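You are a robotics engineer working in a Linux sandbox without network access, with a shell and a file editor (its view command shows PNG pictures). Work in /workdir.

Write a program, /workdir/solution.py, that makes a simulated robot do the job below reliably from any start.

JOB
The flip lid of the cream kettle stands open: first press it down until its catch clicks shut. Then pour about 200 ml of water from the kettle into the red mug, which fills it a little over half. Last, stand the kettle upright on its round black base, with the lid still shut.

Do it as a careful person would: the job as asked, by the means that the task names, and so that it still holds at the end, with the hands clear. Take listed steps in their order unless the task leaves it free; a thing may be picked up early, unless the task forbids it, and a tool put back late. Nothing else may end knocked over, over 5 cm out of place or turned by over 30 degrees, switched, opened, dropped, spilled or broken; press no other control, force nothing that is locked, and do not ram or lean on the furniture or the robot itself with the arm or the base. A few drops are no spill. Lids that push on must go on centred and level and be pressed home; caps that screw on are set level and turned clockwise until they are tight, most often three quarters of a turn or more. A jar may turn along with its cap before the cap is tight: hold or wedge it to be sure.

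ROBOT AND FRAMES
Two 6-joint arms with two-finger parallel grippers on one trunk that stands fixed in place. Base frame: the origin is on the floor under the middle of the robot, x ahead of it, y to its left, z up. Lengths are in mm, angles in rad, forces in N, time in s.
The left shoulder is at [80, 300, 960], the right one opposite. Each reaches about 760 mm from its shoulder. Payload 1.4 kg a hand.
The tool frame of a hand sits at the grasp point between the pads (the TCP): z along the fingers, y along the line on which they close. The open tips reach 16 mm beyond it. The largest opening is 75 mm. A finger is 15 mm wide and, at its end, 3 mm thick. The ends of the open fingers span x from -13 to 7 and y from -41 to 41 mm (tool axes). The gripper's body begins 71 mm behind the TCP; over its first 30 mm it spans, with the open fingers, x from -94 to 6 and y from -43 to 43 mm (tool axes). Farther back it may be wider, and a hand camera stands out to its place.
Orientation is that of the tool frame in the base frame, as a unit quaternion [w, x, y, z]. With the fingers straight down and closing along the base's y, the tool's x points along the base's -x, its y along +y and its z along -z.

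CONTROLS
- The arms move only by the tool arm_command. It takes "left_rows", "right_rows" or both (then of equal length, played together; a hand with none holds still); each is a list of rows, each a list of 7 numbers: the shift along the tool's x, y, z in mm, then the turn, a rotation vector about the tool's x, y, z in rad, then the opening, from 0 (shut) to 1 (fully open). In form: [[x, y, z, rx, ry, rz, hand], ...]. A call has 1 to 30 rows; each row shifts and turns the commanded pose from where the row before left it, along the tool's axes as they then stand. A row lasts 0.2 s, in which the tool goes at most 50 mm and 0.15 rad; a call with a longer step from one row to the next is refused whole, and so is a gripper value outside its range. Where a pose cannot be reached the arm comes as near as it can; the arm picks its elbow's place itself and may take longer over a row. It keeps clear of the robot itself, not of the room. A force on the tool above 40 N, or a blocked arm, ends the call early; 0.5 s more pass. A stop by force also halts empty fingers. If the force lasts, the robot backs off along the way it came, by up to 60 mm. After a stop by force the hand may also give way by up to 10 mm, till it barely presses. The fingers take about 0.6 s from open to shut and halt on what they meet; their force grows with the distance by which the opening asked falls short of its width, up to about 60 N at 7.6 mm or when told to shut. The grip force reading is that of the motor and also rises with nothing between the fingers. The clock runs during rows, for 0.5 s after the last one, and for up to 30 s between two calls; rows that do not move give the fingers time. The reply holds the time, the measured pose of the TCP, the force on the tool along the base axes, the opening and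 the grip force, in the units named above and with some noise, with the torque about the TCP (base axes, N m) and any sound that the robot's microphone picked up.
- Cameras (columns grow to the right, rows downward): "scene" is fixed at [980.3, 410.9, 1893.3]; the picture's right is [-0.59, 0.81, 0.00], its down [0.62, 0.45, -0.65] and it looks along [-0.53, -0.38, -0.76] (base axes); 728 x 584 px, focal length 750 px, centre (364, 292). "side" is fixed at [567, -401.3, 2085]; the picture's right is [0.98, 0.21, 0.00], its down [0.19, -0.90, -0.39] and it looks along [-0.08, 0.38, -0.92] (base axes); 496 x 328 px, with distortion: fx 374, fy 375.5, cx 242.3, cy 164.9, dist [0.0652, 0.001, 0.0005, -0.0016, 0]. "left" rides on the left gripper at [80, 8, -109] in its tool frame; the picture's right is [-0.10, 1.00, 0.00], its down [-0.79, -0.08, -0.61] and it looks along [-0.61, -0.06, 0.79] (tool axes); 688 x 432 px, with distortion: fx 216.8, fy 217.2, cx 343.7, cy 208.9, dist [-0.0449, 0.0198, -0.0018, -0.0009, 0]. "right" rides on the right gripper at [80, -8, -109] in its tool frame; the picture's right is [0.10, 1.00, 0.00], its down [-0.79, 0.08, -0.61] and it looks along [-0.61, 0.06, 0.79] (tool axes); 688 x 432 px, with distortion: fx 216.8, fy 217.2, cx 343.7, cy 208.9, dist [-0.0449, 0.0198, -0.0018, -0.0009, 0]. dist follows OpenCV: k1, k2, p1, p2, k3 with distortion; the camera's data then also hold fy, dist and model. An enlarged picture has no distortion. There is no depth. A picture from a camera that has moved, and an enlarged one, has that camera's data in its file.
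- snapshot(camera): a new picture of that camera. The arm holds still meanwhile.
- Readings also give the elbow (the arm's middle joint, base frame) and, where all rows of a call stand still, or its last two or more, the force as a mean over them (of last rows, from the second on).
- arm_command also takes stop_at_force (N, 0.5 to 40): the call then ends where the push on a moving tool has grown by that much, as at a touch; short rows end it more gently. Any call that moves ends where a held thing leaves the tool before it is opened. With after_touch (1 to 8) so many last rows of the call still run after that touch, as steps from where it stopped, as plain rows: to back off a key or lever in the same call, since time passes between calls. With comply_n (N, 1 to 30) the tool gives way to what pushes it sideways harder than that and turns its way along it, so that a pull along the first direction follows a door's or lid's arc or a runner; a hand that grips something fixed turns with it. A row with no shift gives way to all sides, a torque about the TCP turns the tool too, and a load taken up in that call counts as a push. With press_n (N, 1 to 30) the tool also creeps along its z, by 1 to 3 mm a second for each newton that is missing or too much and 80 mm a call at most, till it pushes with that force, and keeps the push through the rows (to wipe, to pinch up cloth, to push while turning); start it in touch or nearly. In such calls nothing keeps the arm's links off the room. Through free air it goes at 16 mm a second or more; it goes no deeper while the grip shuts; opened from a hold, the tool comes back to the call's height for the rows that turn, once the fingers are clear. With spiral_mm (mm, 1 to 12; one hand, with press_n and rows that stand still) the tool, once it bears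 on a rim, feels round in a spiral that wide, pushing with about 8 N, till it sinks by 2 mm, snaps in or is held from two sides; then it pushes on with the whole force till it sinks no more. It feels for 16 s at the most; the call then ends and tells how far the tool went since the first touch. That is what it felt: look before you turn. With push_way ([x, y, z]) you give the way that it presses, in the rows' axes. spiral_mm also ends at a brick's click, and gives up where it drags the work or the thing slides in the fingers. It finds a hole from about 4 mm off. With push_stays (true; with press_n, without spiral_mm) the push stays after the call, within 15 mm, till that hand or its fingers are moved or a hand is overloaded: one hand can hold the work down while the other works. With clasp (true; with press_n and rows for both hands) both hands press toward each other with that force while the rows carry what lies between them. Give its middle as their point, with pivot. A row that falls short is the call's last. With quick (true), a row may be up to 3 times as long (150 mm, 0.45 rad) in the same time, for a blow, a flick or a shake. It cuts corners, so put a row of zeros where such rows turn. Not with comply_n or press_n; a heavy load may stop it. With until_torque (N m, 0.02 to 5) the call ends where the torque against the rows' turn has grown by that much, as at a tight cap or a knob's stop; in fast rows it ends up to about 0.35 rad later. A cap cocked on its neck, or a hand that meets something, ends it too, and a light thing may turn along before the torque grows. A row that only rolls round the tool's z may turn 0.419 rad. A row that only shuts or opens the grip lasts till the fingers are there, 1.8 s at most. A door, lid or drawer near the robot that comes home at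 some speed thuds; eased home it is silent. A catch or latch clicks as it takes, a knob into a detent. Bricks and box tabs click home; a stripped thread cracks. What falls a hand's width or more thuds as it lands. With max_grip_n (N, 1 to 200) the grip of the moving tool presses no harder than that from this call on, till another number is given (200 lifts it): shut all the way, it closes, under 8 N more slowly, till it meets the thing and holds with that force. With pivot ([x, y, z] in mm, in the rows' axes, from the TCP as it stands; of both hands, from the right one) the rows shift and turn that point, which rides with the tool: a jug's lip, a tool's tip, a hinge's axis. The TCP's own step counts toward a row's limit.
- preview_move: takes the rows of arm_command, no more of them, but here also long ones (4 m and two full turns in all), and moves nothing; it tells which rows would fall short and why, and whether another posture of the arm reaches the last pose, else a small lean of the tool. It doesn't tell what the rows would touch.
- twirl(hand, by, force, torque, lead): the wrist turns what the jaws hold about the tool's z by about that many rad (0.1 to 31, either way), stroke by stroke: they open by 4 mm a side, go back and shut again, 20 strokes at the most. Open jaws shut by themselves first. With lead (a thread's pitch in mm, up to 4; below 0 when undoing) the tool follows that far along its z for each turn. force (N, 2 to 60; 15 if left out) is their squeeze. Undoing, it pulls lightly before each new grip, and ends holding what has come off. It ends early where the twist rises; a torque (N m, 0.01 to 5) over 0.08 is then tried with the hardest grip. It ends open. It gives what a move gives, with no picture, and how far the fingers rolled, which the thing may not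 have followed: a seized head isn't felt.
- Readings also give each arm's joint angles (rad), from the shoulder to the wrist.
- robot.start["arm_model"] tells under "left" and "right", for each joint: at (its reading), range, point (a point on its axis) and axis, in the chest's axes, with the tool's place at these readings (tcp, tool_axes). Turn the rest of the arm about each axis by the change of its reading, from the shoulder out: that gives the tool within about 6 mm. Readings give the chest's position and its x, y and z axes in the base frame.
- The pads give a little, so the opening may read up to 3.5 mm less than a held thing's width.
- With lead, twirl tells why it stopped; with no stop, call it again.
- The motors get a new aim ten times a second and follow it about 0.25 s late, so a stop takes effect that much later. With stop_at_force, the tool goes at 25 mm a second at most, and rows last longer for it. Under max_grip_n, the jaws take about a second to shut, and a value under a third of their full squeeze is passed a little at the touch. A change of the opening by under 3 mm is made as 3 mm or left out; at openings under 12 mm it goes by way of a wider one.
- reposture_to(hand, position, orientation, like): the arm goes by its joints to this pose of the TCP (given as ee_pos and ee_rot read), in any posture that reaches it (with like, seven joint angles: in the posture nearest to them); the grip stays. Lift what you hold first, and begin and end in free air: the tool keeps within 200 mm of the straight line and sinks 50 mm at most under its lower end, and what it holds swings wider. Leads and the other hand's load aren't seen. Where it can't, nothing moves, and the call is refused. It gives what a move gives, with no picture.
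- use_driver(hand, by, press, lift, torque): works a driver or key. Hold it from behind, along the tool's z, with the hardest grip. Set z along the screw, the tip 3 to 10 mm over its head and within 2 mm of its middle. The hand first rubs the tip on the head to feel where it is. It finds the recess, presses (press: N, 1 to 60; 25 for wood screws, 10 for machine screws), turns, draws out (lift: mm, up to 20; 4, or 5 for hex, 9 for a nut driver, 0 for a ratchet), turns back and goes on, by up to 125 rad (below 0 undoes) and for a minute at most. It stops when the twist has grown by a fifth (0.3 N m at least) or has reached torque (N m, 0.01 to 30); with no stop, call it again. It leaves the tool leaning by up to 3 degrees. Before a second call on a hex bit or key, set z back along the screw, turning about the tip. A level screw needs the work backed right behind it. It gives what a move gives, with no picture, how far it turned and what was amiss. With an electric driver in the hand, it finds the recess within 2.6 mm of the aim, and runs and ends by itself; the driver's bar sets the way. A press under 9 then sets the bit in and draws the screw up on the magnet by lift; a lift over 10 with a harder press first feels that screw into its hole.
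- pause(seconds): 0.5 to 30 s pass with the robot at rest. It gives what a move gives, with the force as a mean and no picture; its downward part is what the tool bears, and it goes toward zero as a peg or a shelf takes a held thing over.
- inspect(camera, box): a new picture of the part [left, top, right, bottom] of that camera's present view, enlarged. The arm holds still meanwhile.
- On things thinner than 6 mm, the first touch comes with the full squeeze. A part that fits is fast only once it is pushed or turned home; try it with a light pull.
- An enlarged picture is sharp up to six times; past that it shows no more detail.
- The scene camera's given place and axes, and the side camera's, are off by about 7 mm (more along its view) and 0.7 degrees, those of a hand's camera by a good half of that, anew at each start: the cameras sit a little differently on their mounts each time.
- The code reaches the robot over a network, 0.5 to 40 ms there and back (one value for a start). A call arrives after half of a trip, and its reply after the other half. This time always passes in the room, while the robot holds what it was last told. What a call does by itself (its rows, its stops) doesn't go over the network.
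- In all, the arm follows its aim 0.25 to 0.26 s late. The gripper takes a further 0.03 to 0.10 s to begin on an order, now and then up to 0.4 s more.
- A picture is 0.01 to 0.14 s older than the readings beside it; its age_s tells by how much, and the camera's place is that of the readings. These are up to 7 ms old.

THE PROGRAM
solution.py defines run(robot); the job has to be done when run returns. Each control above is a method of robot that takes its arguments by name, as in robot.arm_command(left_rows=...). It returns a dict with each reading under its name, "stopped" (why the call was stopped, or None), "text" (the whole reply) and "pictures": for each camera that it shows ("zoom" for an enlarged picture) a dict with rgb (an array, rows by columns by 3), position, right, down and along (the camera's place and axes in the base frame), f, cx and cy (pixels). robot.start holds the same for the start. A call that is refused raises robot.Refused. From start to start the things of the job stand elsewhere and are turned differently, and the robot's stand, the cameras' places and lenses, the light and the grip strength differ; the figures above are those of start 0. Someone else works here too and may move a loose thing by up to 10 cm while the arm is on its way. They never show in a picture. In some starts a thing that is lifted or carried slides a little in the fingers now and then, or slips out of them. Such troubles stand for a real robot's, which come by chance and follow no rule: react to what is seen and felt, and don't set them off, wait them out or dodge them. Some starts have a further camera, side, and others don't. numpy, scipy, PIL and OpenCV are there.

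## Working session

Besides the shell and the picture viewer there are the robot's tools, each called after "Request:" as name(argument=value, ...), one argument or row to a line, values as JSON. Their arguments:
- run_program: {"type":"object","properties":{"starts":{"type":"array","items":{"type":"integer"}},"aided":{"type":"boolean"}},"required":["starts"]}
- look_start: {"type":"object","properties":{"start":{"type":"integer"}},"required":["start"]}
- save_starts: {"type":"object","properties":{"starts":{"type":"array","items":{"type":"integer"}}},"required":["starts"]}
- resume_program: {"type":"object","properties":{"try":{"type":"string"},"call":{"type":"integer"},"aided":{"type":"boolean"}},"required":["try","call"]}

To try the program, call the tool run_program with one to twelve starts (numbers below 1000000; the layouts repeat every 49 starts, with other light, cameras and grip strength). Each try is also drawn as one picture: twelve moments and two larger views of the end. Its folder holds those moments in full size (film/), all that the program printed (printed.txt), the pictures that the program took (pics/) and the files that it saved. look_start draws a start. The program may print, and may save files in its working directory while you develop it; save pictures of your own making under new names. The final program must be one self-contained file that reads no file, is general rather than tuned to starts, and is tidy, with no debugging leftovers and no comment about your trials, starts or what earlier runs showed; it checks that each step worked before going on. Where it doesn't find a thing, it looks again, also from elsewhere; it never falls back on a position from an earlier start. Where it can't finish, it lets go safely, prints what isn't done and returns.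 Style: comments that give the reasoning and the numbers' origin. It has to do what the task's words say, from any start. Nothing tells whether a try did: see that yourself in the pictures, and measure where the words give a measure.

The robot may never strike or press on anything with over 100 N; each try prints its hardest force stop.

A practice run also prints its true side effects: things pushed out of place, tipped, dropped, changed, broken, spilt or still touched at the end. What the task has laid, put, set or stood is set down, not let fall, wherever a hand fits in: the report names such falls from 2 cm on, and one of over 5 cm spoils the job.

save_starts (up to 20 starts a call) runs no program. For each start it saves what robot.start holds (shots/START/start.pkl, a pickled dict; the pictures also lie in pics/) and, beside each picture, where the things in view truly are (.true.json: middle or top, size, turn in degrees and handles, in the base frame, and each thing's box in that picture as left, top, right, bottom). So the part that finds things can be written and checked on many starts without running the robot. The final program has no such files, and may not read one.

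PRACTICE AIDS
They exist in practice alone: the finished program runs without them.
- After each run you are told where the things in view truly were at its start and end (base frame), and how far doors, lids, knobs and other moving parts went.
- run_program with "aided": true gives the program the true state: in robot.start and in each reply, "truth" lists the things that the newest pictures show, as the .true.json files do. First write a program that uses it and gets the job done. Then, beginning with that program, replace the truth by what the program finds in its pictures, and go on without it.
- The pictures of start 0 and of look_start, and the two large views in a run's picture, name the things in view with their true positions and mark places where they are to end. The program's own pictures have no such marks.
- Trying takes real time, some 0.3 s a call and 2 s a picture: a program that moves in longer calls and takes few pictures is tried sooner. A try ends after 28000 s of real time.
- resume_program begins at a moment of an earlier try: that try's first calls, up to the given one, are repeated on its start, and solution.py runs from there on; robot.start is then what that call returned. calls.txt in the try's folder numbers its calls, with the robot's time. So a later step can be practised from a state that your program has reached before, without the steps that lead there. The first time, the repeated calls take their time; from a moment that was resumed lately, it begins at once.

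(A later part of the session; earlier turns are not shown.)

```bash
cd /workdir && cat src/g_motion.py src/d_vision.py
```

```text
# ---------------------------------------------------------------- moving the arms

class Setback(Exception):
    """A step went wrong and has to be begun again; the message says why."""


PARKED = np.array([0, -0.5, 1.3, 1.0, 0, 0])  # drawn back, with the hand 380 mm over the bench
ROW = np.array([48, 0.145])  # mm and rad: just within what one row may do
MOST_ROWS = 30


def timed(hand, path, paces=1.0):
    """A path of joint vectors, closely spaced, and how many rows it takes to each of them."""
    path = np.asarray(path)
    fine = np.vstack([np.linspace(a, b, 12, endpoint=False) for a, b in zip(path, path[1:])]
                     + [path[-1]])
    tools = tool_at(hand, fine)
    turns = turn_of(np.swapaxes(tools[:-1, :3, :3], 1, 2) @ tools[1:, :3, :3])
    rows = (np.c_[norm(np.diff(tools[:, :3, 3], axis=0)), norm(turns)] / ROW).max(1)
    rows = rows / np.repeat(np.broadcast_to(paces, len(path) - 1), 12) + 1e-6
    return fine, np.r_[0, np.cumsum(rows)]


class Arms:
    """Plans and plays moves. All joint vectors here are the motors' angles."""

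    def __init__(self, robot, world):
        self.robot, self.world = robot, world
        self.command = dict(world.joints)
        self.opening = dict.fromkeys(HUB, 1.0)
        self.clicked = False
        self.chance = np.random.default_rng(1)

    def hear(self, reply):
        self.clicked |= "click" in reply["text"]
        return reply

    def pause(self, seconds):
        self.world.read(self.hear(self.robot.pause(seconds=seconds)))

    def play(self, hand, path, paces=1.0, opening=None):
        """Move the command along a path; False if the robot stopped or fell short."""
        if opening is not None:
            self.opening[hand] = opening
        fine, rows = timed(hand, [self.command[hand], *path], paces)
        marks = np.linspace(0, rows[-1], int(np.ceil(rows[-1])) + 1)
        tools = tool_at(hand, np.transpose([np.interp(marks, rows, q) for q in fine.T]))
        steps = [inverse(a) @ b for a, b in zip(tools, tools[1:])]
        rows = [[*map(float, np.r_[s[:3, 3], turn_of(s[:3, :3])]), self.opening[hand]] for s in steps]
        for first in range(0, len(rows), MOST_ROWS):
            reply = self.robot.arm_command(**{hand + "_rows": rows[first:first + MOST_ROWS]})
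            self.world.read(self.hear(reply))
            if reply["stopped"] or "reach" in reply["text"]:
                dbg("STOP", hand, reply["stopped"], reply["text"].split("\n")[-1], ((self.world.joints[hand] - fine[-1]) / DEG).round(1))  #D
                self.command[hand] = self.world.joints[hand]  # the robot now holds where it is
                return False
        self.command[hand] = fine[-1]
        return True

    def grip(self, hand, opening):
        return self.play(hand, [self.command[hand]], opening=opening)

    def reach(self, hand, tools):
        return joints_for(hand, tools) - self.world.offset(hand)

    def tool(self, hand, q):
        return tool_at(hand, q + self.world.offset(hand))

    def glide(self, hand, tools, pace=0.5, opening=None):
        """Through some poses of the tool, keeping what the command has gained on friction."""
        path = self.reach(hand, np.array(tools))
        if slack(path).min() < 0:
            return False
        return self.play(hand, path, pace, opening)

    def settle(self, hand, tool, within=2.5):
        """Friction holds the joints up to two degrees off their command: aim beyond by as much."""
        goal = self.reach(hand, tool)
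        for _ in range(4):
            miss = step_between(self.world.tool(hand), tool)
            if norm(miss[:3]) < within and norm(miss[3:]) < 1.5 * DEG:
                return True
            aimed = np.clip(self.command[hand] + goal - self.world.joints[hand], LOW, HIGH)
            if np.isnan(aimed).any() or not self.play(hand, [aimed], 0.5):
                return False
        return norm(step_between(self.world.tool(hand), tool)[:3]) < 3 * within

    def floor(self, points):
        """The height to keep above: 35 mm for small things, more away from the job's corner."""
        apart = np.min([norm(points[..., :2] - at[:2, 3]) for at in self.world.at.values()]
                       + [np.full(points.shape[:-1], 450)], 0)
        return BENCH + 35 + np.clip(np.minimum(apart - 280, points[..., 0] - 330), 0, None)

    def gaps(self, hand, q, opening, names=THINGS):
        """For each ball of the arm: its centre, its radius, and how far it is from the things
        named and from the other arm."""
        centres, radii = arm_balls(hand, q + self.world.offset(hand), opening)
        other = np.column_stack(self.world.balls(OTHER[hand]))[::2]
        gaps = [self.world.gap(name, centres) for name in names if name in self.world.at]
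        return centres, radii, np.min([balls_gap(centres, other) - 20, *gaps], 0) - radii

    def room(self, hand, q, opening, names=THINGS):
        """The least distance of the arm from anything."""
        centres, radii, gaps = self.gaps(hand, q, opening, names)
        above = (centres[..., 2] - self.floor(centres) - radii)[..., :-3]  # not the shoulder
        return np.nan_to_num(np.minimum(gaps.min(-1), above.min(-1) + 20), nan=-999)

    def go(self, hand, goal, opening=None):
        """Travel by the shortest of some random routes that keeps 30 mm from everything."""
        start, best = self.world.joints[hand], (-np.inf, None)
        wide = max(self.opening[hand], opening or 0)
        ends = self.room(hand, np.array([start, goal]), wide)
        t = np.linspace(0, 1, 13)[1:, None]
        for spread in (0, 0.15, 0.3, 0.3, 0.45, 0.45, 0.6, 0.6):
            count = 50 if spread else 1
            vias = start + np.sort(self.chance.random((count, 2, 1)), 1) * (goal - start)
            vias += (PARKED - vias) * self.chance.random((count, 2, 1)) * min(1, 3 * spread) * [0, 1, 1, 1, 0, 0]
            vias = np.clip(vias + self.chance.normal(0, spread, vias.shape), LOW + 0.1, HIGH - 0.1)
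            routes = np.concatenate([np.tile(start, (count, 1, 1)), vias, np.tile(goal, (count, 1, 1))], 1)
            q = (routes[:, :-1, None] + t * np.diff(routes, axis=1)[:, :, None]).reshape(count, -1, 6)
            gone = np.cumsum(norm(np.diff(q, axis=1, prepend=routes[:, :1])), 1)
            # Near an end that is itself closer than that, the distance only has to grow.
            need = np.minimum(ends[0] - 3 + 40 * gone, ends[1] - 3 + 40 * (gone[:, -1:] - gone))
            short = np.minimum((self.room(hand, q, wide) - np.minimum(need, 30)).min(1), 0)
            merit = short - gone[:, -1]
            if merit.max() > best[0]:
                best = merit.max(), routes[merit.argmax(), 1:], short[merit.argmax()]
            if best[2] == 0:
                break
        dbg("go", hand, "spread", spread, "short %.0f" % best[2], ends.round()) if spread > 0.15 else 0  #D
        return best[2] > -12 and self.play(hand, best[1], 0.8, opening)


# ---------------------------------------------------------------- finding a shape in a picture

class View:
    """A picture, with its camera where the robot believes it to be."""

    def __init__(self, picture):
        self.eye = np.array(picture["position"], float)
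        u, _, v = np.linalg.svd(np.array([picture[k] for k in ("right", "down", "along")], float))
        self.axes = u @ v
        self.f = np.array([picture["f"], picture.get("fy", picture["f"])])
        self.centre = np.array([picture["cx"], picture["cy"]])
        self.distortion = picture.get("dist")
        self.size = np.array(picture["rgb"].shape[1::-1])
        # Ratios of intensities hardly change with the light, so all tests are on logarithms.
        rgb = cv2.GaussianBlur(picture["rgb"].astype(np.float32), (0, 0), 0.8) + 20
        self.layers = np.log(np.dstack([rgb.mean(2), (rgb[..., 0] / rgb[..., 1]) ** 0.8,
                                        rgb[..., 2] / rgb[..., 0]]))

    def project(self, points):
        local = (points - self.eye) @ self.axes.T
        xy = local[..., :2] / np.maximum(local[..., 2:], 1)
        if self.distortion is not None:
            k1, k2, p1, p2 = self.distortion[:4]
            x, y = xy[..., 0], xy[..., 1]
            r = np.minimum(x * x + y * y, 4)
            xy = xy * (1 + k1 * r + k2 * r * r)[..., None] + np.stack(
                [2 * p1 * x * y + p2 * (r + 2 * x * x), p1 * (r + 2 * y * y) + 2 * p2 * x * y], -1)
        return xy * self.f + self.centre

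    def sample(self, points):
        """Brightness, redness and blueness at rows of points; NaN outside the picture."""
        uv = np.clip(self.project(points) - 0.5, -9, 9999).astype(np.float32)
        return cv2.remap(self.layers, uv[..., 0], uv[..., 1], cv2.INTER_LINEAR,
                         borderValue=(np.nan,) * 3)

    def grain(self, point):
        """The size of a pixel at a point, in mm."""
        return norm(point - self.eye) / self.f[0]


def outline(shape, eye, spacing):
    """Points on the borders between paints as seen from the eye, found by painting the shape.

    Gives the points, their outward normals across the view, and for each the signs by which
    brightness and redness should fall from inside to outside."""
    faces, paints = shape
    middles = faces.mean(1)
    normals = np.cross(faces[:, 2] - faces[:, 0], faces[:, 3] - faces[:, 1])
    order = np.argsort(-norm(middles - eye))
    order = order[((eye - middles) * normals).sum(1)[order] > 0]
    ahead = (middles.min(0) + middles.max(0)) / 2 - eye
    axes, f = frame_along(ahead), norm(ahead) / 0.4  # 0.4 mm to a pixel
    local = (faces - eye) @ axes.T
    uv = f * local[..., :2] / np.maximum(local[..., 2:], 20)
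    corner = np.maximum(uv.min((0, 1)), -900) - 8
    size = (np.minimum(uv.max((0, 1)), 900) - corner + 8).astype(int)
    face_at = np.full(size[::-1], -1, np.int32)
    corners = np.round((uv - corner) * 16).astype(np.int32)
    for i in order:
        cv2.fillConvexPoly(face_at, corners[i], int(i), shift=4)
    paint, depth = np.r_[paints, SCENERY], np.r_[local[..., 2].mean(1), np.inf]
    painted, found = paint.astype(np.uint8)[face_at], []
    for own in np.unique(paints):
        mask = (painted == own).astype(np.uint8)
        for border in cv2.findContours(mask, cv2.RETR_LIST, cv2.CHAIN_APPROX_NONE)[0]:
            border, every = border[:, 0], int(spacing / 0.4)
            out = unit((np.roll(border, -5, 0) - np.roll(border, 5, 0))[::every, ::-1] * [-1.0, 1])
            border = border[::every]
            near = np.round(border + np.array([-5, -2, 4, 7])[:, None, None] * out).astype(int)
            near = np.clip(near, 0, size - 1)
            deep, inner, outer, far = face_at[near[..., 1], near[..., 0]]
            other = paint[outer]
            clean = ((paint[deep] == own) & (paint[inner] == own) & (paint[far] == other)
                     & ((other == SCENERY) | (other > own)))
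            rays = np.c_[(border + corner) / f, np.ones(len(border))]
            face = np.where(depth[inner] <= depth[outer], inner, outer)
            plane, ends = normals[face] @ axes.T, local[face]
            hit = (plane * ends[:, 0]).sum(1) / np.minimum((plane * rays).sum(1), -1e-9)
            points = eye + (rays * hit.clip(ends[..., 2].min(1), ends[..., 2].max(1))[:, None]) @ axes
            across = unit(np.cross(np.cross(rays, np.c_[out, np.zeros(len(out))]), rays)) @ axes
            redder = float(own == RED) - (other == RED)
            brighter = np.sign(BRIGHTNESS[own] - BRIGHTNESS[other]) * (redder == 0)
            found.append(np.c_[points, across, brighter, redder, 0 * redder][clean])
    return np.split(np.vstack(found), 3, axis=1)


def outline_at(view, shape, at, spacing):
    points, normals, signs = outline(shape, apply(inverse(at), view.eye), spacing)
    return apply(at, points), normals @ at[:3, :3].T, signs


def contrast(view, points, normals, signs, width):
    """From -1 to 1 for each point: whether the picture has the expected edge about there."""
    fall = view.sample(points - width * normals) - view.sample(points + width * normals)
    return np.nan_to_num(np.tanh((fall * signs).sum(-1) / 0.4))


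def nearest_edges(view, points, normals, signs, reach, step):
    """How far out the expected edge lies from each point, and how clear it is (NaN: unseen)."""
    offsets = np.arange(-reach - 2 * step, reach + 2.01 * step, step)
    line = view.sample(points[:, None] + offsets[:, None] * normals[:, None])
    line = (line * signs[:, None]).sum(2)
    fall, offsets = np.nan_to_num(line[:, :-2] - line[:, 2:]), offsets[2:-2]
    before, here, after = fall[:, :-2], fall[:, 1:-1], fall[:, 2:]
    merit = (here >= before) * (here > after) * np.tanh(here / 0.25)
    merit *= np.exp(-0.8 * (offsets / reach) ** 2)
    best = np.arange(len(points)), merit.argmax(1)
    a, b, c = before[best], here[best], after[best]
    offset = offsets[best[1]] + step * np.clip((a - c) / 2 / np.minimum(a - 2 * b + c, -1e-6), -1, 1)
    return offset, np.tanh(b / 0.15) * (merit[best] > 0.1) + 0 * line.sum(1)


def slopes_of(points, normals, at):
    """How the outline's points move outward for each part of a step of the pose."""
    return np.c_[normals, np.cross(points - at[:3, 3], normals)]


def slide_into_place(view, at, points, normals, signs, span):
    """The pose moved across the view, by up to span, to where the outline matches best."""
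    ahead = points.mean(0) - view.eye
    steps = np.arange(-span, span + 1, 3.0)
    shifts = np.stack(np.meshgrid(steps, steps), -1).reshape(-1, 2) @ frame_along(ahead)[:2]
    scale = norm(points - view.eye)[:, None] / norm(ahead)
    score = contrast(view, points + shifts[:, None] * scale, normals, signs, 3.6).mean(1)
    swing = turn(np.cross(ahead, shifts[score.argmax()]) / norm(ahead) ** 2)
    return pose(swing, view.eye) @ shift(*-view.eye) @ at


def fit(view, shape, expected, spread, visible):
    """Lay a shape's outline on the picture's edges, from an expected pose and its covariance.

    Gives the pose, its new covariance, which points of the outline (4 mm apart) show in the
    picture, and the share of those that lie on an edge."""
    points, normals, signs = outline_at(view, shape, expected, 8)
    shown = visible(points) & ~np.isnan(view.sample(points[None])[0, :, 0])
    if shown.sum() < 10:
        return expected, spread, shown, 0.0
    slopes = slopes_of(points, normals, expected)[shown]
    doubt = np.sqrt(np.percentile(((slopes @ spread) * slopes).sum(1), 80))
    at, prior = expected, np.linalg.inv(spread)
    if doubt > 2.5:
        at = slide_into_place(view, at, points[shown], normals[shown], signs[shown], min(3.5 * doubt, 75))
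    grain = view.grain(points[shown].mean(0))
    noise = np.hypot(0.5, 0.5 * grain)  # of one edge point: the shape's error and half a pixel
    for reach in (14, 11, 9, 7, 5, 3.5, 3)[0 if doubt > 6 else 3:]:
        reach = max(reach, 2 * grain)
        points, normals, signs = outline_at(view, shape, at, 4)
        offset, clear = nearest_edges(view, points, normals, signs, reach, max(reach / 10, 0.8 * grain))
        shown = visible(points) & ~np.isnan(clear)
        clear, slopes = np.where(shown, clear, 0), slopes_of(points, normals, at)
        step, back = np.zeros(6), step_between(at, expected)
        for _ in range(6):
            miss = offset - slopes @ step
            # Neighbouring points err together, so four of them count as one.
            weight = clear / (1 + (4 * miss / reach) ** 2) / (4 * max(noise, reach / 6) ** 2)
            after = np.linalg.inv(prior + slopes.T @ (slopes * weight[:, None]))
            step = after @ (slopes.T @ (weight * offset) + prior @ back)
        at = nudged(at, step)
    hits = (clear > 0.3) & (np.abs(miss) < 2 * noise)
    fit.last = dict(P=points[shown], off=np.where(hits, 0, 9)[shown], w=clear[shown], miss=miss[shown], N=normals[shown], signs=signs[shown])  #D
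    return at, after, shown, hits.sum() / max(shown.sum(), 1)


def search_bench(view, shape, visible, onto, middles):
    """The three likeliest poses of a shape that stands within 145 mm of one of the middles.

    onto is the pose that takes the true bench to where it appears to this camera."""
    def matches(x, y, yaw, shifts, spacing, width, counts):
        at = onto @ standing(x, y, yaw)
        points, normals, signs = outline_at(view, shape, at, spacing)
        moved = points + (shifts @ onto[:3, :2].T)[:, None]
        return (contrast(view, moved, normals, signs, width) * counts(points)).sum(1)

    square = np.mgrid[-144:145:8.0, -144:145:8.0].reshape(2, -1).T
    spots = np.vstack([square + middle for middle in middles])
    score = np.concatenate([np.max([matches(*middle, yaw, square, 14, 7, lambda points: 1)
                                    for yaw in np.arange(8) * 45 * DEG], 0) for middle in middles])
    around, found = np.mgrid[-20:21:4.0, -20:21:4.0].reshape(2, -1).T, []
    for _ in range(5):
        spot = spots[score.argmax()]
        score[norm(spots - spot) < 40] = -np.inf
        for yaw in np.arange(30) * 12 * DEG:
            match = matches(*spot, yaw, around, 8, 4, visible)
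            found.append((match.max(), standing(*spot + around[match.argmax()], yaw)))
    return [at for _, at in sorted(found, key=lambda entry: -entry[0])[:3]]


# ---------------------------------------------------------------- the water in the mug

DEPTHS = np.arange(4, 80, 0.5)  # over the mug's floor
ML_PER_MM = np.pi * MUG_BORE ** 2 / 1000


def far_wall(mug, eye):
    """Rows of points, one for each of DEPTHS, on the inner wall that faces the eye, and which of
    them show through the mug's mouth."""
    eye = apply(inverse(mug), eye)
    wall = lathe([(MUG_BORE, MUG_FLOOR + depth) for depth in DEPTHS],
                 np.arctan2(-eye[1], -eye[0]) + np.linspace(-60, 60, 25) * DEG)
    mouth = wall + (eye - wall) * (MUG_HEIGHT - wall[..., 2:]) / (eye[2] - wall[..., 2:])
    return apply(mug, wall), norm(mouth[..., :2]) < MUG_BORE - 2


def water_in(view, wall, shown):
    """The water in ml; 0 where its edge doesn't show.

    Its edge is the highest step to a bluer colour, about 0.2 high; a lamp's glare on the water
    makes others below it. A median along the wall leaves out the stream."""
    blue = np.ma.masked_invalid(np.where(shown, view.sample(wall)[..., 2], np.nan))
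    fall = blue[:-6] - blue[6:]
    step = np.ma.median(fall, axis=1).filled(0) * (fall.count(1) >= 4)
    if step.max() < 0.07:
        return 0.0
    step[:max(np.flatnonzero(step >= 0.07)[-1] - 10, 0)] = 0
    return ML_PER_MM * DEPTHS[3:-3][step > step.max() / 2].mean()
```

```bash
cd /workdir && cat src/a_geom.py src/b_arm.py src/c_shapes.py; cat dev/head.py dev/dbg.py dev/res.py brief.sh build.py
```

```text
from copy import copy
from itertools import product

import cv2
import numpy as np
from scipy.spatial.transform import Rotation

DEG = np.pi / 180
BENCH = 930.0  # height of the bench top


# ---------------------------------------------------------------- poses (4 x 4, mm)

def turn(vector):
    return Rotation.from_rotvec(vector).as_matrix()


def turn_of(matrix):
    return Rotation.from_matrix(matrix).as_rotvec()


def rx(a):
    c, s = np.cos(a), np.sin(a)
    return np.array([[1, 0, 0], [0, c, -s], [0, s, c]])


def ry(a):
    c, s = np.cos(a), np.sin(a)
    return np.array([[c, 0, s], [0, 1, 0], [-s, 0, c]])


def rz(a):
    c, s = np.cos(a), np.sin(a)
    return np.array([[c, -s, 0], [s, c, 0], [0, 0, 1]])


def pose(rotation=np.eye(3), at=(0, 0, 0)):
    result = np.eye(4)
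    result[:3, :3], result[:3, 3] = rotation, at
    return result


def shift(x, y, z):
    return pose(at=(x, y, z))


def inverse(p):
    return pose(p[:3, :3].T, -p[:3, :3].T @ p[:3, 3])


def apply(p, points):
    return np.asarray(points, float) @ p[:3, :3].T + p[:3, 3]


def norm(v):
    return np.linalg.norm(v, axis=-1)


def unit(v):
    return v / np.maximum(norm(v), 1e-9)[..., None]


def wrap(angle):
    return (angle + np.pi) % (2 * np.pi) - np.pi


def yaw_of(p):
    """Heading of a pose, taken from its y axis so that it also holds for a tipped kettle."""
    return np.arctan2(-p[0, 1], p[1, 1])


def standing(x, y, yaw=0.0, z=BENCH):
    return pose(rz(yaw), (x, y, z))


def raised(p, height):
    return shift(0, 0, height) @ p


def nudged(p, step):
    """A pose shifted by step[:3] and turned about its own origin by step[3:] (base axes)."""
    return pose(turn(step[3:]) @ p[:3, :3], p[:3, 3] + step[:3])


def step_between(a, b):
    return np.r_[b[:3, 3] - a[:3, 3], turn_of(b[:3, :3] @ a[:3, :3].T)]


def frame_along(direction):
    """Three unit rows, the last along the direction."""
    z = unit(direction)
    x = unit(np.cross(z, [0.1, 0.2, 1]))
    return np.array([x, np.cross(z, x), z])

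# ---------------------------------------------------------------- the arms
# Link lengths and ranges are those of the robot's arm_model. The joints are, in order:
# swing, shoulder, elbow, wrist pitch, wrist yaw, roll.

HUB = {"left": np.array([60.0, 300, 960]), "right": np.array([60.0, -300, 960])}
OTHER = {"left": "right", "right": "left"}
LOW = np.array([-2.0, -1.536, 0.3, -1.536, -1.536, -2.059])  # the elbow is straight at 0.24
HIGH = np.array([2.0, 2.059, 3.054, 1.536, 1.536, 2.059])
STIFFNESS = np.array([80.0, 80, 80, 10, 10, 10])  # N m per rad: a load bends each joint by this
UP = np.array([0.0, 0, 1])


def chain(hand, q):
    """Tool poses, joint points and joint axes for any array of joint vectors."""
    q = np.moveaxis(np.asarray(q, float), -1, 0)[..., None]
    out = np.cos(q[0]) * [1, 0, 0] + np.sin(q[0]) * [0, 1, 0]
    side = np.cos(q[0]) * [0, 1, 0] - np.sin(q[0]) * [1, 0, 0]

    def pitched(angle):
        return out * np.cos(angle) - UP * np.sin(angle), out * np.sin(angle) + UP * np.cos(angle)

    shoulder = HUB[hand] + 20 * out
    elbow = shoulder + 264 * pitched(q[1])[1]
    ahead, above = pitched(q[1] + q[2] - np.pi / 2)
    wrist = elbow + 245 * ahead + 60 * above
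    ahead, above = pitched(q[1] + q[2] + q[3] - np.pi / 2)
    cross = wrist + 73.9 * ahead
    z = ahead * np.cos(q[4]) + side * np.sin(q[4])
    level = side * np.cos(q[4]) - ahead * np.sin(q[4])
    y = level * np.cos(q[5]) + above * np.sin(q[5])
    x = level * np.sin(q[5]) - above * np.cos(q[5])
    tool = np.zeros(x.shape[:-1] + (4, 4))
    tool[..., :3, :] = np.stack([x, y, z, cross + 43.7 * x + 166.5 * z], -1)
    tool[..., 3, 3] = 1
    points = np.stack([HUB[hand] + 0 * out, shoulder, elbow, wrist, cross, cross], -2)
    return tool, points, np.stack([UP + 0 * out, side, side, side, above, z], -2)


def tool_at(hand, q):
    return chain(hand, q)[0]


def joints_for(hand, tool):
    """Joint vectors for any array of tool poses, with NaN where the arm is too short."""
    x, y, z, tcp = np.moveaxis(np.asarray(tool)[..., :3, :], -1, 0)
    cross = tcp - 43.7 * x - 166.5 * z - HUB[hand]
    swing = np.arctan2(cross[..., 1], cross[..., 0])
    out = unit(cross * [1, 1, 0])
    pitch = np.arctan2(-z[..., 2], (z * out).sum(-1))
    yaw = np.arcsin(np.clip((z * np.cross(UP, out)).sum(-1), -1, 1))
    above = out * np.sin(pitch)[..., None] + UP * np.cos(pitch)[..., None]
    roll = np.arctan2((y * above).sum(-1), -(x * above).sum(-1))
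    far = norm(cross[..., :2]) - 20 - 73.9 * np.cos(pitch)
    high = cross[..., 2] + 73.9 * np.sin(pitch)
    upper, fore = 264, np.hypot(245, 60)
    cosine = (far ** 2 + high ** 2 - upper ** 2 - fore ** 2) / (2 * upper * fore)
    bend = np.arccos(np.where(np.abs(cosine) <= 1, cosine, np.nan))
    shoulder = np.arctan2(far, high) - np.arctan2(fore * np.sin(bend), upper + fore * cosine)
    elbow = bend + np.arctan2(60, 245)
    return np.stack([swing, shoulder, elbow, pitch - shoulder - elbow + np.pi / 2, yaw, roll], -1)


def slack(q):
    """How far (rad) the tightest joint is from its limit; negative where out of reach.

    A nearly straight elbow has little length left to give: 120 mm of that count as 1 rad."""
    spare = 516 * (1 - np.cos((q[..., 2] - 0.24) / 2)) / 120
    return np.nan_to_num(np.minimum(np.minimum(q - LOW, HIGH - q).min(-1), spare), nan=-9)


def sag(hand, q, point, weight):
    """The angles by which a weight (N) that hangs at a point bends the joints."""
    _, points, axes = chain(hand, q)
    levers = (np.asarray(point)[..., None, :] - points) / 1000
    return (axes * np.cross(levers, -weight * UP)).sum(-1) / STIFFNESS


def aim(heading, pitch, roll=0.0):
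    """Tool axes with the fingers along a heading, pitched down; unrolled, the camera is below."""
    return rz(heading) @ ry(pitch) @ rx(roll) @ np.array([[0, 0, 1.0], [0, 1, 0], [-1, 0, 0]])


def camera_mount(hand):
    """The hand camera's right, down and view axes and its place, in the tool frame."""
    s = 1 if hand == "left" else -1
    along = unit(np.array([-0.61, -0.061 * s, 0.79]))
    right = unit(np.array([-0.1 * s, 1, 0]))
    return pose(np.column_stack([right, np.cross(along, right), along]), (80, 8 * s, -109))


def in_picture(points):
    """For points in a hand camera's frame: whether they lie in the half that the fingers leave."""
    x, y, z = np.moveaxis(points, -1, 0)
    return (np.abs(x) < 1.4 * z) & (y > -0.85 * z) & (y < np.abs(x) - 0.25 * z)


# Balls (x, y, z, radius; tool frame) that cover one shut finger, and the rest of the hand.
FINGER = np.array([[0, 2, 8, 10], [-10, 5, -14, 17], [-12, 10, -45, 22], [-45, 10, -45, 20],
                   [-76, 12, -62, 20]], float)
PALM = np.array([[-20, 22, -86, 28], [-20, -22, -86, 28], [-68, 22, -86, 28], [-68, -22, -86, 28],
                 [-44, 0, -125, 33], [-44, 0, -166, 42], [15, 0, -114, 14], [48, 0, -114, 14],
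                 [87, 0, -110, 18]], float)
FINGERS, CAMERA = slice(0, 2 * len(FINGER)), 2 * len(FINGER) + len(PALM) - 1


def arm_balls(hand, q, opening):
    """Centres and radii of the balls round the fingers, the hand and the links."""
    tool, points, _ = chain(hand, q)
    finger = FINGER + [0, 37.5 * opening, 0, 0]
    own = np.vstack([finger, finger * [1, -1, 1, 1], PALM])
    centres = own[:, :3] @ np.swapaxes(tool[..., :3, :3], -1, -2) + tool[..., None, :3, 3]
    shoulder, elbow, wrist = (points[..., [i], :] for i in (1, 2, 3))
    t = np.linspace(0, 1, 6)[:, None]
    links = [wrist + t * (elbow - wrist), elbow + t[1:] * (shoulder - elbow)]
    return np.concatenate([centres] + links, -2), np.r_[own[:, 3], np.full(11, 48.0)]



# ---------------------------------------------------------------- the things' shapes
# Each shape is a list of four-cornered faces with a paint each; the sizes are the things' own,
# measured along their outlines. Origins are at the middle of the foot, and x points to the handle.

SCENERY, BLACK, STEEL, CREAM, RED, WHITE = range(6)
BRIGHTNESS = np.array([2, 0, 1, 3, 0, 3])  # only the order counts

LID_OPEN = 82 * DEG
HINGE = np.array([61.5, 0, 199])
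KNOB = np.array([-14.5, 0, 222])
LIP = np.array([-78.0, 0, 196])
BAR = np.array([125.0, 0, 100])  # where the handle's upright bar is held
MUG_HEIGHT, MUG_BORE, MUG_FLOOR = 95.0, 35.5, 10.5
SEAT = 16.0  # the floor of the base's dish above the bench


def skin(rings, paints):
    """Faces between successive rings of points."""
    a, b = np.asarray(rings[:-1]), np.asarray(rings[1:])
    faces = np.stack([a, np.roll(a, -1, 1), np.roll(b, -1, 1), b], 2)
    return faces.reshape(-1, 4, 3), np.repeat(np.broadcast_to(paints, len(a)), a.shape[1])


def lathe(profile, angles=np.arange(48) * 7.5 * DEG):
    return np.array([np.c_[r * np.cos(angles), r * np.sin(angles), z + 0 * angles]
                     for r, z in profile])


def tube(path, thick, wide, paint):
    """A handle: an oval section along a path in the x-z plane, with its corners rounded."""
    path = np.asarray(path, float)
    for _ in range(2):
        cuts = np.stack([3 * path[:-1] + path[1:], path[:-1] + 3 * path[1:]], 1) / 4
        path = np.vstack([path[:1], cuts.reshape(-1, 2), path[-1:]])
    c, s = np.cos(np.arange(12) * 30 * DEG), np.sin(np.arange(12) * 30 * DEG)
    return skin([np.c_[x + thick * dz * c, wide * s, z - thick * dx * c]
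                 for (x, z), (dx, dz) in zip(path, unit(np.gradient(path, axis=0)))], paint)


def joined(*parts):
    return tuple(np.concatenate(column) for column in zip(*parts))


def lid_pose(angle):
    return pose(ry(angle), HINGE) @ shift(*-HINGE)


def kettle_shape(lid):
    heights = [28, 36.6, 60, 80, 100, 115, 130, 146, 165, 175, 185, 193.4]
    radii = np.interp(heights, [28, 75, 125, 175, 193.4], [78, 74, 67.9, 62.6, 59.2])
    profile = [(0, 0), (74, 0), (75, 17.3), (78.4, 17.8), *zip(radii, heights),
               (55, 195), (52, 196), (58, 170), (62, 130), (67, 90), (72, 50), (0, 50)]
    # The faces are spaced so that four of them make up the dark level gauge.
    angles = np.interp(np.arange(72), [0, 36, 50, 54, 72], [0, 180, 247.7, 267.3, 360])
    rings = lathe(profile, angles * DEG)
    spout = np.exp(-((angles - 180) / 17.5) ** 2) * np.clip((rings[..., 2] - 158) / 38, 0, 1) ** 1.5
    rings += 18 * spout[..., None] * unit(rings * [1, 1, 0])
    faces, paints = skin(rings, [BLACK] * 2 + [CREAM] * 13 + [STEEL] * 7)
    paints.reshape(-1, 72)[5:11, 50:54] = BLACK
    handle = tube([(74, 37), (124, 50.7), (125.8, 88), (122.8, 151), (113, 183), (60, 179)],
                  10.6, 10.6, BLACK)
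    cover = lathe([(0, 193.3), (53, 193.3), (53, 198.3), (57.5, 198.3), (57.5, 201), (40, 201.5),
                   (20, 202), (0, 202)])
    cover[..., 0] = np.maximum(cover[..., 0] - 1, -42.5)  # it is cut straight at the spout
    knob = lathe([(5, 201), (5, 218.4), (9.7, 218.4), (11.7, 221), (11.7, 223), (8.7, 226),
                  (0, 226)], np.arange(16) * 22.5 * DEG) + KNOB * [1, 1, 0]
    switch = np.array([[(x, w, 25.5), (x, -w, 25.5), (x, -w, 21.2), (x, w, 21.2)]
                       for x, w in ((77, 5), (102, 5), (102, 12.3), (125, 12.3), (125, 0))])
    return joined((faces, paints), handle, skin(switch @ rz(-60 * DEG).T, BLACK),
                  *(skin(apply(lid_pose(lid), part), BLACK) for part in (cover, knob)))


def mug_shape():
    body = lathe([(0, 0), (33.5, 0), (36.5, 4), (39, 16), (39, 40), (39, 65), (38.8, 93.5),
                  (38, 95), (MUG_BORE, 94), (MUG_BORE, 65), (MUG_BORE, 35), (MUG_BORE, MUG_FLOOR),
                  (0, MUG_FLOOR)])
    handle = tube([(39, 25), (57, 29), (71, 47), (71, 70.7), (57, 84.7), (39, 82.7)], 4.4, 7.4, RED)
    return joined(skin(body, [RED] * 6 + [WHITE] * 6), handle)


def base_shape():
    return skin(lathe([(89.5, 0), (89.5, 20), (86.5, 25), (79, 22), (78, SEAT), (40, SEAT),
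                       (0, SEAT)]), BLACK)


def fingers_shape(width):
    """The two fingers in the tool frame, from their sections: z, least x, least y, greatest y."""
    sections = [(-60, -93, 2.4, 26.9), (-42, -64, 2.4, 23.3), (-28, -46, 2.4, 17.3),
                (-16, -33, 1.3, 12.1), (-6, -23, 0.5, 9), (2, -16, 0.5, 7.3), (10, -10, 0.7, 6),
                (16, -5, 0.9, 3.4)]
    return joined(*(skin([[(x, side * (width / 2 + y), z)
                           for x, y in ((x0, y0), (4, y0), (4, y1), (x0, y1))[::side]]
                          for z, x0, y0, y1 in sections], BLACK) for side in (1, -1)))
import json,glob,sys,time,pickle,os
for _f in sorted(glob.glob('/workdir/src/[a-z]_*.py')): exec(open(_f).read())
sys.path.insert(0,'/workdir');from mont import mont
exec(open('/workdir/dev/truthlib.py').read())
def load(f):
    p=json.load(open(f[:-4]+'.json'));p['rgb']=cv2.imread(f)[...,::-1].copy();return p
def start(s): return pickle.load(open(f'/workdir/shots/{s}/start.pkl','rb'))
def start_truth(s):
    from dev.layouts import layouts
    global _L
    if '_L' not in globals(): _L=layouts()
    return {k:standing(*v) for k,v in _L[s].items()}
def draw(pic,r,scale=1):
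    view=View(pic);im=cv2.resize(pic['rgb'][...,::-1].copy(),None,fx=scale,fy=scale)
    for u,o,w in zip(view.project(r['P'])*scale,r['off'],r['w']):
        if np.abs(u).max()<5000: cv2.circle(im,tuple(int(v) for v in u),1,(0,255,0) if o<1 else (255,0,255),-1)
    return im
ALL=lambda P:np.ones(P.shape[:-1],bool)

class _D:
    truth={}
    def __call__(s,*a): print(*a)
    def __getattr__(s,n): return lambda *a,**k:None
dbg=_D()
def rundir(n): n,_,s=str(n).partition('_');return sorted(glob.glob('/workdir/runs/%03d_start%s'%(int(n),s or '*')))[0]
def states(n):
    d=rundir(n);f=open(d+'/states.pkl','rb');out=[]
    while True:
        try: out.append(pickle.load(f))
        except EOFError: break
    pics=[p for p in sorted(glob.glob(d+'/pics/*.png')) if not os.path.basename(p).startswith('000_')]
    for s,p in zip(out,pics[len(pics)-len(out):]): s['file']=p
    return out
import copy
def revive(s):
    j=Job.__new__(Job);w=World.__new__(World);a=Arms.__new__(Arms)
    vars(w).update(copy.deepcopy(s['world']));w.shapes={'mug':mug_shape(),'base':base_shape()};w.set_lid(w.lid);w.first={c:View(load(os.path.dirname(s['file'])+'/000_%s.png'%c)) for c in w.place}
    vars(a).update(copy.deepcopy(s['arms']));a.world=w;a.robot=None
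    vars(j).update(copy.deepcopy(s['job']));j.world=w;j.arms=a;j.robot=None;j.hull=kettle_shape(0)[0].mean(1)[::9]
    return j
import json,pickle,time as _time
exec(open('/workdir/dev/truthlib.py').read())
class _Wrap:
    def __init__(s,r): s.r=r;s.start=r.start;s.Refused=r.Refused;dbg.truth={};s.note(r.start)
    def note(s,o):
        if 'clock' in o: dbg.clock=o['clock']
        if 'truth' in o:
            try: dbg.truth.update(true_things(o));dbg.raw=o['truth']
            except Exception as e: pass
        if 'heard' in o.get('text',''): dbg('heard:',o['text'].split('heard')[-1][:60].replace('\n',' '))
        return o
    def __getattr__(s,n):
        def f(**k):
            if n in('snapshot','inspect'): dbg.keep(n,k)
            dbg.calls+=1;return s.note(getattr(s.r,n)(**k))
        return f
class _Dbg:
    clock=0;calls=0;truth={};LOG=[];quiet=False;f=None
    job=None;npic=0
    def wrap(s,r): s.LOG=[];s.f=open('dbg.txt','w');s.sf=open('states.pkl','wb');s.calls=s.npic=0;s.job=None;return _Wrap(r)
    def keep(s,n,k):
        j=s.job
        pickle.dump(dict(calls=s.calls,pic=s.npic,kind=n,camera=k['camera'],clock=s.clock,truth=dict(s.truth),world={a:b for a,b in vars(j.world).items() if a not in('shapes','first')},arms={a:b for a,b in vars(j.arms).items() if a not in('robot','world')},job={a:b for a,b in vars(j).items() if a not in('robot','world','arms','hull')}),s.sf);s.sf.flush();s.npic+=1
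    def __call__(s,*a): print('%d %.0fs'%(s.calls,s.clock),*a,file=s.f,flush=True)
    def see(s,c,n,found,w):
        if found is False and n in w.at: s('  miss',c,n,np.array(w.last).round(2))
    def state(s,tag,job,goal=None):
        w=job.world;K=w.at['kettle'];o=kdesc(K)
        if 'kettle' in s.truth:
            o+=' err %s'%pdiff(s.truth['kettle'],K)
            if tag.startswith('pour') and 'mug' in s.truth: o+=' lip %s'%(apply(s.truth['kettle'],LIP)-s.truth['mug'][:3,3]-[0,0,95]).round()
        if goal is not None: o+=' off %s'%pdiff(goal,K)
        if job.hold: o+=' grip %s'%pdiff(on_handle(job.hold[1]),job.grip)
        s(tag,o)
        s.LOG.append(dict(tag=tag,calls=s.calls,at=dict(w.at),truth=dict(s.truth),q=dict(w.joints),cmd=dict(job.arms.command),x=w.x.copy(),hold=job.hold,grip=job.grip,goal=goal,place=w.place));pickle.dump(s.LOG,open('log.pkl','wb'))
    def load(s,tag,job,goal):
        h=job.hold[0];w=job.world;q=w.joints[h];K=w.tool(h)@inverse(job.grip)
        s('   dq',((q-job.arms.command[h])/DEG).round(1),'model',(sag(h,q,(K@MASS_CENTRE)[:3],FULL_WEIGHT-job.water/100)/DEG).round(1),'q',(q/DEG).round())
    def zoom(s,job,cam):
        v=job.snapshot(cam) if cam in HUB else View(job.robot.start['pictures'][cam]);P=apply(job.world.onto(cam)@job.world.at['mug'],[0,0,80]);u=v.project(P);r=60/v.grain(P)
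        job.robot.inspect(camera=cam,box=[int(x) for x in np.r_[np.clip(u-r,0,v.size-9),np.clip(u+r,9,v.size)]])
dbg=_Dbg()

import copy as _copy
def resumed(robot,run,calls):
    import glob
    n,_,s=run.partition('_');d=glob.glob('/workdir/runs/%03d_start%s'%(int(n),s or '*'))[0];f=open(d+'/states.pkl','rb')
    while True:
        s=pickle.load(f)
        if s['calls']==calls: break
    robot=dbg.wrap(robot);dbg.calls=calls;dbg.truth=s['truth']
    robot.start=pickle.load(open('/workdir/shots/%s/start.pkl'%d.split('start')[1],'rb'))
    j=Job(robot);vars(j.world).update(s['world']);j.world.set_lid(j.world.lid);vars(j.arms).update(s['arms']);vars(j).update(s['job']);dbg.job=j
    return j
#!/bin/bash
# brief.sh RUN : one line a start
python /workdir/show.py $1 'SETBACK|slid|refit|sunk|STOP|miss|searched|take|grasp|poured|seat|vantage|no mug|go .*short|end' ' \[\d+ -?\d+ \d+\] yaw.*' | cut -c1-130 | sed "s/('right', /R/g; s/('left', /L/g; s/ None//; s/-36.16/x/; s/now //; s/grasp w/w/" | paste -sd'|' | sed 's/|==/\n==/g; s/[0-9]* [0-9]*s //g'
import sys,glob,re
src=''.join(open(f).read() for f in sorted(glob.glob('/workdir/src/[a-z]_*.py')))
if 'final' in sys.argv:
    src=''.join(l for l in src.splitlines(True) if not l.rstrip().endswith('#D'))
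else:
    src+='\n\n'+open('/workdir/dev/dbg.py').read()+''.join(open(f).read() for f in sys.argv[1:])
open('/workdir/solution.py','w').write(src);compile(src,'solution.py','exec');print(len(src.splitlines()),'lines')
```

```bash
cd /workdir && cat dev/x.py; cat t.py; ls runs | tail -30; cat dev/sub.py dev/truthlib.py; tail -40 runs/032_start8/dbg.txt | cut -c1-220
```

```text
def run(robot):
    exec(open('/workdir/dev/truthlib.py').read(),globals())
    def show(tag):
        o=robot.snapshot(camera='scene');T=true_things(o)
        print(tag,kdesc(T['kettle']),T['base'][:3,3].round(1),[ (t['centre'],t['size']) for t in o['truth'] if t['name']=='kettle base'])
        import pickle;pickle.dump((T,{k:v for k,v in o.items() if k!='pictures'}),open('T%s.pkl'%tag,'wb'))
    show('held')
    robot.snapshot(camera='side')
    robot.inspect(camera='scene',box=[280,60,440,220])
    j=resumed(robot,'32_8',243)
    j.world.read(robot.pause(seconds=0.5))
    j.let_go()
    show('free')
    robot.snapshot(camera='side')
    robot.inspect(camera='scene',box=[280,60,440,220])
exec(open('dev/head.py').read())
S=states('32_23')
k=[i for i,s in enumerate(S) if s['kind']=='inspect'][0]
ims=[]
for s in S[k-2:k+1]+[s for s in S[k+5:] if s['kind']=='inspect'][:1]:
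    pic=load(s['file']);view=View(pic);cam=s['camera']
    j=revive(s);w=j.world
    shown,q,sur,state=w.match_thing(cam,view,'mug');print(s['calls'],cam,shown.sum(),q,sur,w.at['mug'][:3,3],view.eye,pic.get('age_s'))
    ims.append(draw(pic,fit.last))
mont(ims,'v/a.png',2)
027_start2
028_start2
029_start10
029_start11
029_start12
029_start13
029_start14
029_start15
029_start8
029_start9
030_start16
030_start17
030_start18
030_start19
030_start20
030_start21
030_start22
030_start8
031_start8
032_start21
032_start23
032_start24
032_start25
032_start26
032_start27
032_start28
032_start29
032_start30
032_start8
033_start8
def sub(p,*pairs):
    p='/workdir/'+p;s=open(p).read()
    for a,b in pairs:
        assert s.count(a)==1,(p,a,s.count(a))
        s=s.replace(a,b)
    open(p,'w').write(s)
def between(p,a,b,new):
    """replace from the start of a up to (not including) b"""
    p='/workdir/'+p;s=open(p).read();assert s.count(a)==1,(a,s.count(a));i=s.index(a);j=s.index(b,i+len(a)) if b else len(s)
    open(p,'w').write(s[:i]+new+s[j:])
np.set_printoptions(precision=2,suppress=True,linewidth=200)
def true_things(o):
    th={t['name']:t for t in (o['truth'] if isinstance(o,dict) else o)};out={}
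    k=th.get('kettle');l=th.get('kettle lid')
    if k:
        A=[[31.5,0,98],[125.5,0,113]];B=[k['centre'],k['handles'][0]]
        if l: A+=[[61.5,0,199],[31.5,0,98]];B+=[l['pivot'],k['centre']]
        A=np.array(A,float);B=np.array(B,float);a=A-A.mean(0);b=B-B.mean(0)
        if l: a=np.vstack([a,[0,100,0]]);b=np.vstack([b,100*np.array(l['axis'])])
        else: a=np.vstack([a,[0,0,100]]);b=np.vstack([b,[0,0,100]])
        R=Rotation.align_vectors(b,a)[0].as_matrix();out['kettle']=pose(R,B.mean(0)-R@A.mean(0))
    for n,key,d in(('mug','mug',19),('kettle base','base',0)):
        if n in th:
            t=th[n];y=t['yaw']*DEG;out[key]=standing(t['centre'][0]-d*np.cos(y),t['centre'][1]-d*np.sin(y),y)
    return out
def kdesc(K):
    R=K[:3,:3];yaw=yaw_of(K);M=rz(-yaw)@R
    return '%s yaw %.1f tilt %.1f side %.1f'%(K[:3,3].round(0),yaw/DEG,np.arctan2(-M[0,2],M[0,0])/DEG,np.arcsin(R[2,1])/DEG)
def pdiff(A,B): return np.r_[B[:3,3]-A[:3,3],turn_of(B[:3,:3]@A[:3,:3].T)/DEG].round(1)
class MiniBot:
    def __init__(s,robot):
        s.r=robot;s.o=robot.start;s.q={h:joints_for(h,s.read(h)) for h in HUB};s.g={h:1. for h in HUB}
    def read(s,h):
        w,x,y,z=s.o[h+'_ee_rot'];return pose(Rotation.from_quat([x,y,z,w]).as_matrix(),s.o[h+'_ee_pos'])
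    def go(s,h,qs,g=None):
        if g is not None:s.g[h]=g
        rows=[]
        for q in qs:
            for n in range(1,200):
                T=tool_at(h,np.linspace(s.q[h],q,n+1));d=[inverse(a)@b for a,b in zip(T,T[1:])];R=[np.r_[x[:3,3],turn_of(x[:3,:3]),s.g[h]] for x in d]
                if max(norm(r[:3]) for r in R)<45 and max(norm(r[3:6]) for r in R)<.14:break
            rows+=[r.tolist() for r in R];s.q[h]=q
        for i in range(0,len(rows),30):
            s.o=s.r.arm_command(**{h+'_rows':rows[i:i+30]})
            if s.o['stopped'] or 'reach' in s.o['text']: print('!!',s.o['text'][-200:])
83 107s pour 68.0 [0 0] [ 250. -439. 1064.] yaw -135.9 tilt 68.3 side -0.6 grip [  1.4   1.2 -14.8   0.3  -1.   -0.2]
90 111s pour 70.0 [0 0] [ 249. -441. 1069.] yaw -136.5 tilt 69.9 side -0.2 grip [  1.5   1.1 -14.5   0.3  -1.2  -0.2]
97 114s pour 72.0 [0 0] [ 251. -441. 1073.] yaw -136.2 tilt 71.7 side 0.3 grip [  1.5   1.2 -14.    0.3  -1.4  -0.1]
108 120s pour 74.0 [0 0 0 0] [ 251. -439. 1072.] yaw -136.2 tilt 74.2 side -0.4 grip [  1.7   1.2 -14.4   0.2  -1.5  -0.1]
119 126s pour 76.0 [0 0 0 0] [ 248. -438. 1079.] yaw -138.1 tilt 75.8 side 1.2 grip [  0.9   6.  -13.6   0.8  -1.6   1.3]
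132 134s pour 78.0 [ 0  0 85 87 88] [ 251. -437. 1089.] yaw -137.3 tilt 77.7 side 0.5 grip [  0.6   7.  -12.9   1.2  -1.7   1.8]
153 145s pour 80.0 [112 131 134 142 144 148 152 155 155] [ 252. -435. 1095.] yaw -136.7 tilt 80.1 side -0.1 grip [  0.7   7.  -12.8   1.4  -1.8   2. ]
166 152s pour 81.3 [164 172 177 179 177] [ 253. -436. 1098.] yaw -136.5 tilt 81.5 side -0.3 grip [  0.7   7.1 -12.6   1.5  -1.9   2.1]
183 162s poured left 201 201 [ 252. -440. 1070.] yaw -136.6 tilt 65.4 side 0.6 grip [ -0.4   7.7 -12.1   1.4  -2.2   2.1]
186 166s seat [ 452.5  544.  -123.9]
186 166s base {('left', 1): np.float64(1.0), ('left', -1): np.float64(1.0), ('right', 1): np.float64(-36.16), ('right', -1): np.float64(-36.16)}
186 166s set down 19 13 [0.8] [-36.16]
188 174s    dq [ 0.3 -0.7 -1.1  0.4  0.5  1.3] model [ 0.   3.1  1.9  0.4 -4.3 -7.1] q [  4.  38.  78.  -1.  65. -25.]
191 174s carried [477. -99. 935.] yaw -22.6 tilt -1.2 side -1.1 off [-3.4  1.4  4.8 -0.6  1.5 -2.7] grip [-2.4 10.7 -8.8  2.3 -2.6  4.1]
197 179s let go [479. -99. 931.] yaw -22.2 tilt -0.5 side -0.4
199 179s take ('left', 1) now -36.16 ('left', -90, 50)
203 188s approach ['kettle'] [479. -98. 930.] yaw -22.1 tilt -0.3 side -0.3
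208 192s pinch w 22.7 [479. -98. 930.] yaw -22.0 tilt -0.3 side -0.3
213 197s spun [ 473. -112.  930.] yaw 24.5 tilt -0.1 side -0.1
214 197s take ('left', -1) now 0.64 None
218 202s approach ['kettle'] [ 474. -112.  929.] yaw 24.4 tilt -0.1 side -0.1
230 209s grasp w 20.3 slid -5 [ 474. -113.  930.] yaw 24.2 tilt -0.2 side -0.1 grip [-1.  -3.  -3.3  0.3 -0.2 -0. ]
231 209s seat [230.3 218.9  16.1]
231 209s base {('left', 1): np.float64(1.0), ('left', -1): np.float64(1.0), ('right', 1): np.float64(-36.16), ('right', -1): np.float64(-36.16)}
233 217s    dq [ 0.1 -0.9 -1.4 -4.  -0.6 -0.4] model [ 0.   4.9  3.7 14.6  0.7  7.4] q [-10.  38.  71. -10.  19.   2.]
234 217s   miss left kettle [162.     0.34   3.26]
234 217s searched left kettle True [719. 100.]
235 217s   miss scene base [66.    0.45  6.77]
235 217s refit True
235 217s carried [715.  98. 954.] yaw 91.2 tilt -2.0 side -2.3 off [10.4 -8.1  8.4 -1.8 -2.5 -8.9] grip [-2.1 14.8 34.1 -3.9 -0.4  7.2]
235 217s seat [-0.8 10.  -8.4]
238 225s hop [708. 105. 952.] yaw 89.0 tilt -0.7 side 0.3 off [ -5.4 -10.1   6.2  -0.7   0.3  -2.2] grip [-3.6 16.8 34.  -4.3 -0.5  7.4]
238 225s seat [ 5.9  3.3 -6.2]
241 231s hop [715. 115. 956.] yaw 87.2 tilt 1.4 side -1.1 off [-2.7 -2.3  9.8  1.4 -1.1 -1.7] grip [-3.2 17.1 34.1 -4.1 -0.2  7.5]
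241 231s seat [-0.8 -7.  -9.8]
244 237s hop [716. 110. 956.] yaw 86.1 tilt 0.3 side -1.0 off [-0.8 -2.5  9.8  0.2 -1.  -1.2] grip [-4.4 17.7 34.5 -4.1 -0.3  7.6]
244 237s seat [-1.9 -1.9 -9.8]
249 241s let go [718. 110. 955.] yaw 86.2 tilt 1.1 side -1.6
252 247s end [-3.1 -2.1 -8.6] [718. 110. 955.] yaw 86.2 tilt 1.0 side -1.5
253 247s lid edges 45 3
```

```bash
cd /workdir && grep -h -E ' end | seat ' runs/032_start*/dbg.txt runs/030_start*/dbg.txt | grep -v -E 'seat \[ *-?[0-9]{2,3}\.' | cut -c1-110 | head -90
```

```text
190 162s seat [-6.5  2.1 -8.3]
193 170s seat [ 0.9 -2.9  1.1]
201 179s end [ 0.7 -2.9  1.3] [572. 208. 945.] yaw -83.3 tilt -0.2 side -0.1
296 239s seat [-0.7  2.8  2.8]
305 248s end [-0.4  2.7  1.6] [562. 189. 944.] yaw -88.0 tilt -0.5 side -0.4
165 145s seat [ 6.1  2.3 -0.8]
169 150s seat [-1.4 -0.6 -0.6]
178 160s end [-2.5 -1.  -0.1] [506. 167. 946.] yaw -63.0 tilt -0.0 side 0.2
247 223s seat [-3.8  0.2  2.6]
255 232s end [-3.8  1.1  1.5] [604. 296. 944.] yaw -64.8 tilt -0.1 side 0.2
202 163s seat [-2.5 -6.5  1.7]
205 169s seat [ 0.6 -5.1  0.1]
208 175s seat [0.9 2.  1.1]
216 183s end [0.4 2.  1.6] [571. 166. 944.] yaw -83.7 tilt -0.3 side -0.3
249 211s seat [1.8 4.7 3.6]
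252 216s seat [3.3 0.7 2.6]
260 226s end [2.2 2.4 2.7] [564. 198. 943.] yaw 57.9 tilt -1.5 side 0.3
182 139s seat [-0.1 -2.7  1.1]
190 148s end [-0.5 -2.6  1.2] [532. 191. 945.] yaw -65.1 tilt -0.5 side -0.1
206 167s seat [ 0.2  3.3 -1.2]
214 176s end [ 0.2  3.6 -0.1] [581. 210. 946.] yaw -69.5 tilt -0.1 side 0.1
201 177s seat [-2.2  2.5  3.6]
209 186s end [-2.2  1.1  5.7] [671. 103. 940.] yaw -160.4 tilt -0.2 side -0.8
235 217s seat [-0.8 10.  -8.4]
238 225s seat [ 5.9  3.3 -6.2]
241 231s seat [-0.8 -7.  -9.8]
244 237s seat [-1.9 -1.9 -9.8]
252 247s end [-3.1 -2.1 -8.6] [718. 110. 955.] yaw 86.2 tilt 1.0 side -1.5
247 208s seat [3.8 0.4 0.6]
255 217s end [ 3.3  1.8 -0.7] [502. 273. 947.] yaw -69.6 tilt -0.4 side -0.2
172 140s seat [  6.3 199.8  16.2]
176 147s seat [0.1 3.  0.2]
184 156s end [0.  3.3 0.9] [527. 256. 945.] yaw -75.1 tilt 0.1 side -0.1
262 220s seat [ 8.8  0.3 -2.4]
265 226s seat [-0.4 -0.6 -2.4]
273 235s end [-0.5 -1.1 -1.5] [534. 216. 947.] yaw -78.2 tilt -0.3 side -0.2
207 170s seat [ 3.  -1.2 -1.8]
215 179s end [ 3.  -1.6 -0.7] [407. 213. 947.] yaw -59.7 tilt -0.5 side -0.4
165 132s seat [-0.9 -3.5 -2.4]
173 142s end [-0.  -3.4 -0.6] [420. 255. 947.] yaw -66.2 tilt 0.0 side -0.2
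304 243s seat [1.9 3.1 4.8]
307 248s seat [ 1.4 -0.5  5.1]
315 257s end [ 0.6 -0.3  4.5] [570. 206. 941.] yaw -72.6 tilt -0.5 side -0.1
189 152s seat [ 2.5 -1.3 -0.1]
197 161s end [ 2.3 -1.4 -0.4] [514. 194. 946.] yaw -95.6 tilt -0.1 side -0.4
302 282s seat [ 5.9 -2.   0.1]
305 287s seat [ 6.  -1.6 -0.6]
308 293s seat [ 8.4 -0.7 -0.6]
311 299s seat [ 5.2 -1.4 -1.2]
314 305s seat [ 3.1 -0.3 -1.1]
322 316s end [ 4.   0.4 -0.6] [738.  99. 947.] yaw -148.2 tilt 0.3 side -0.0
```

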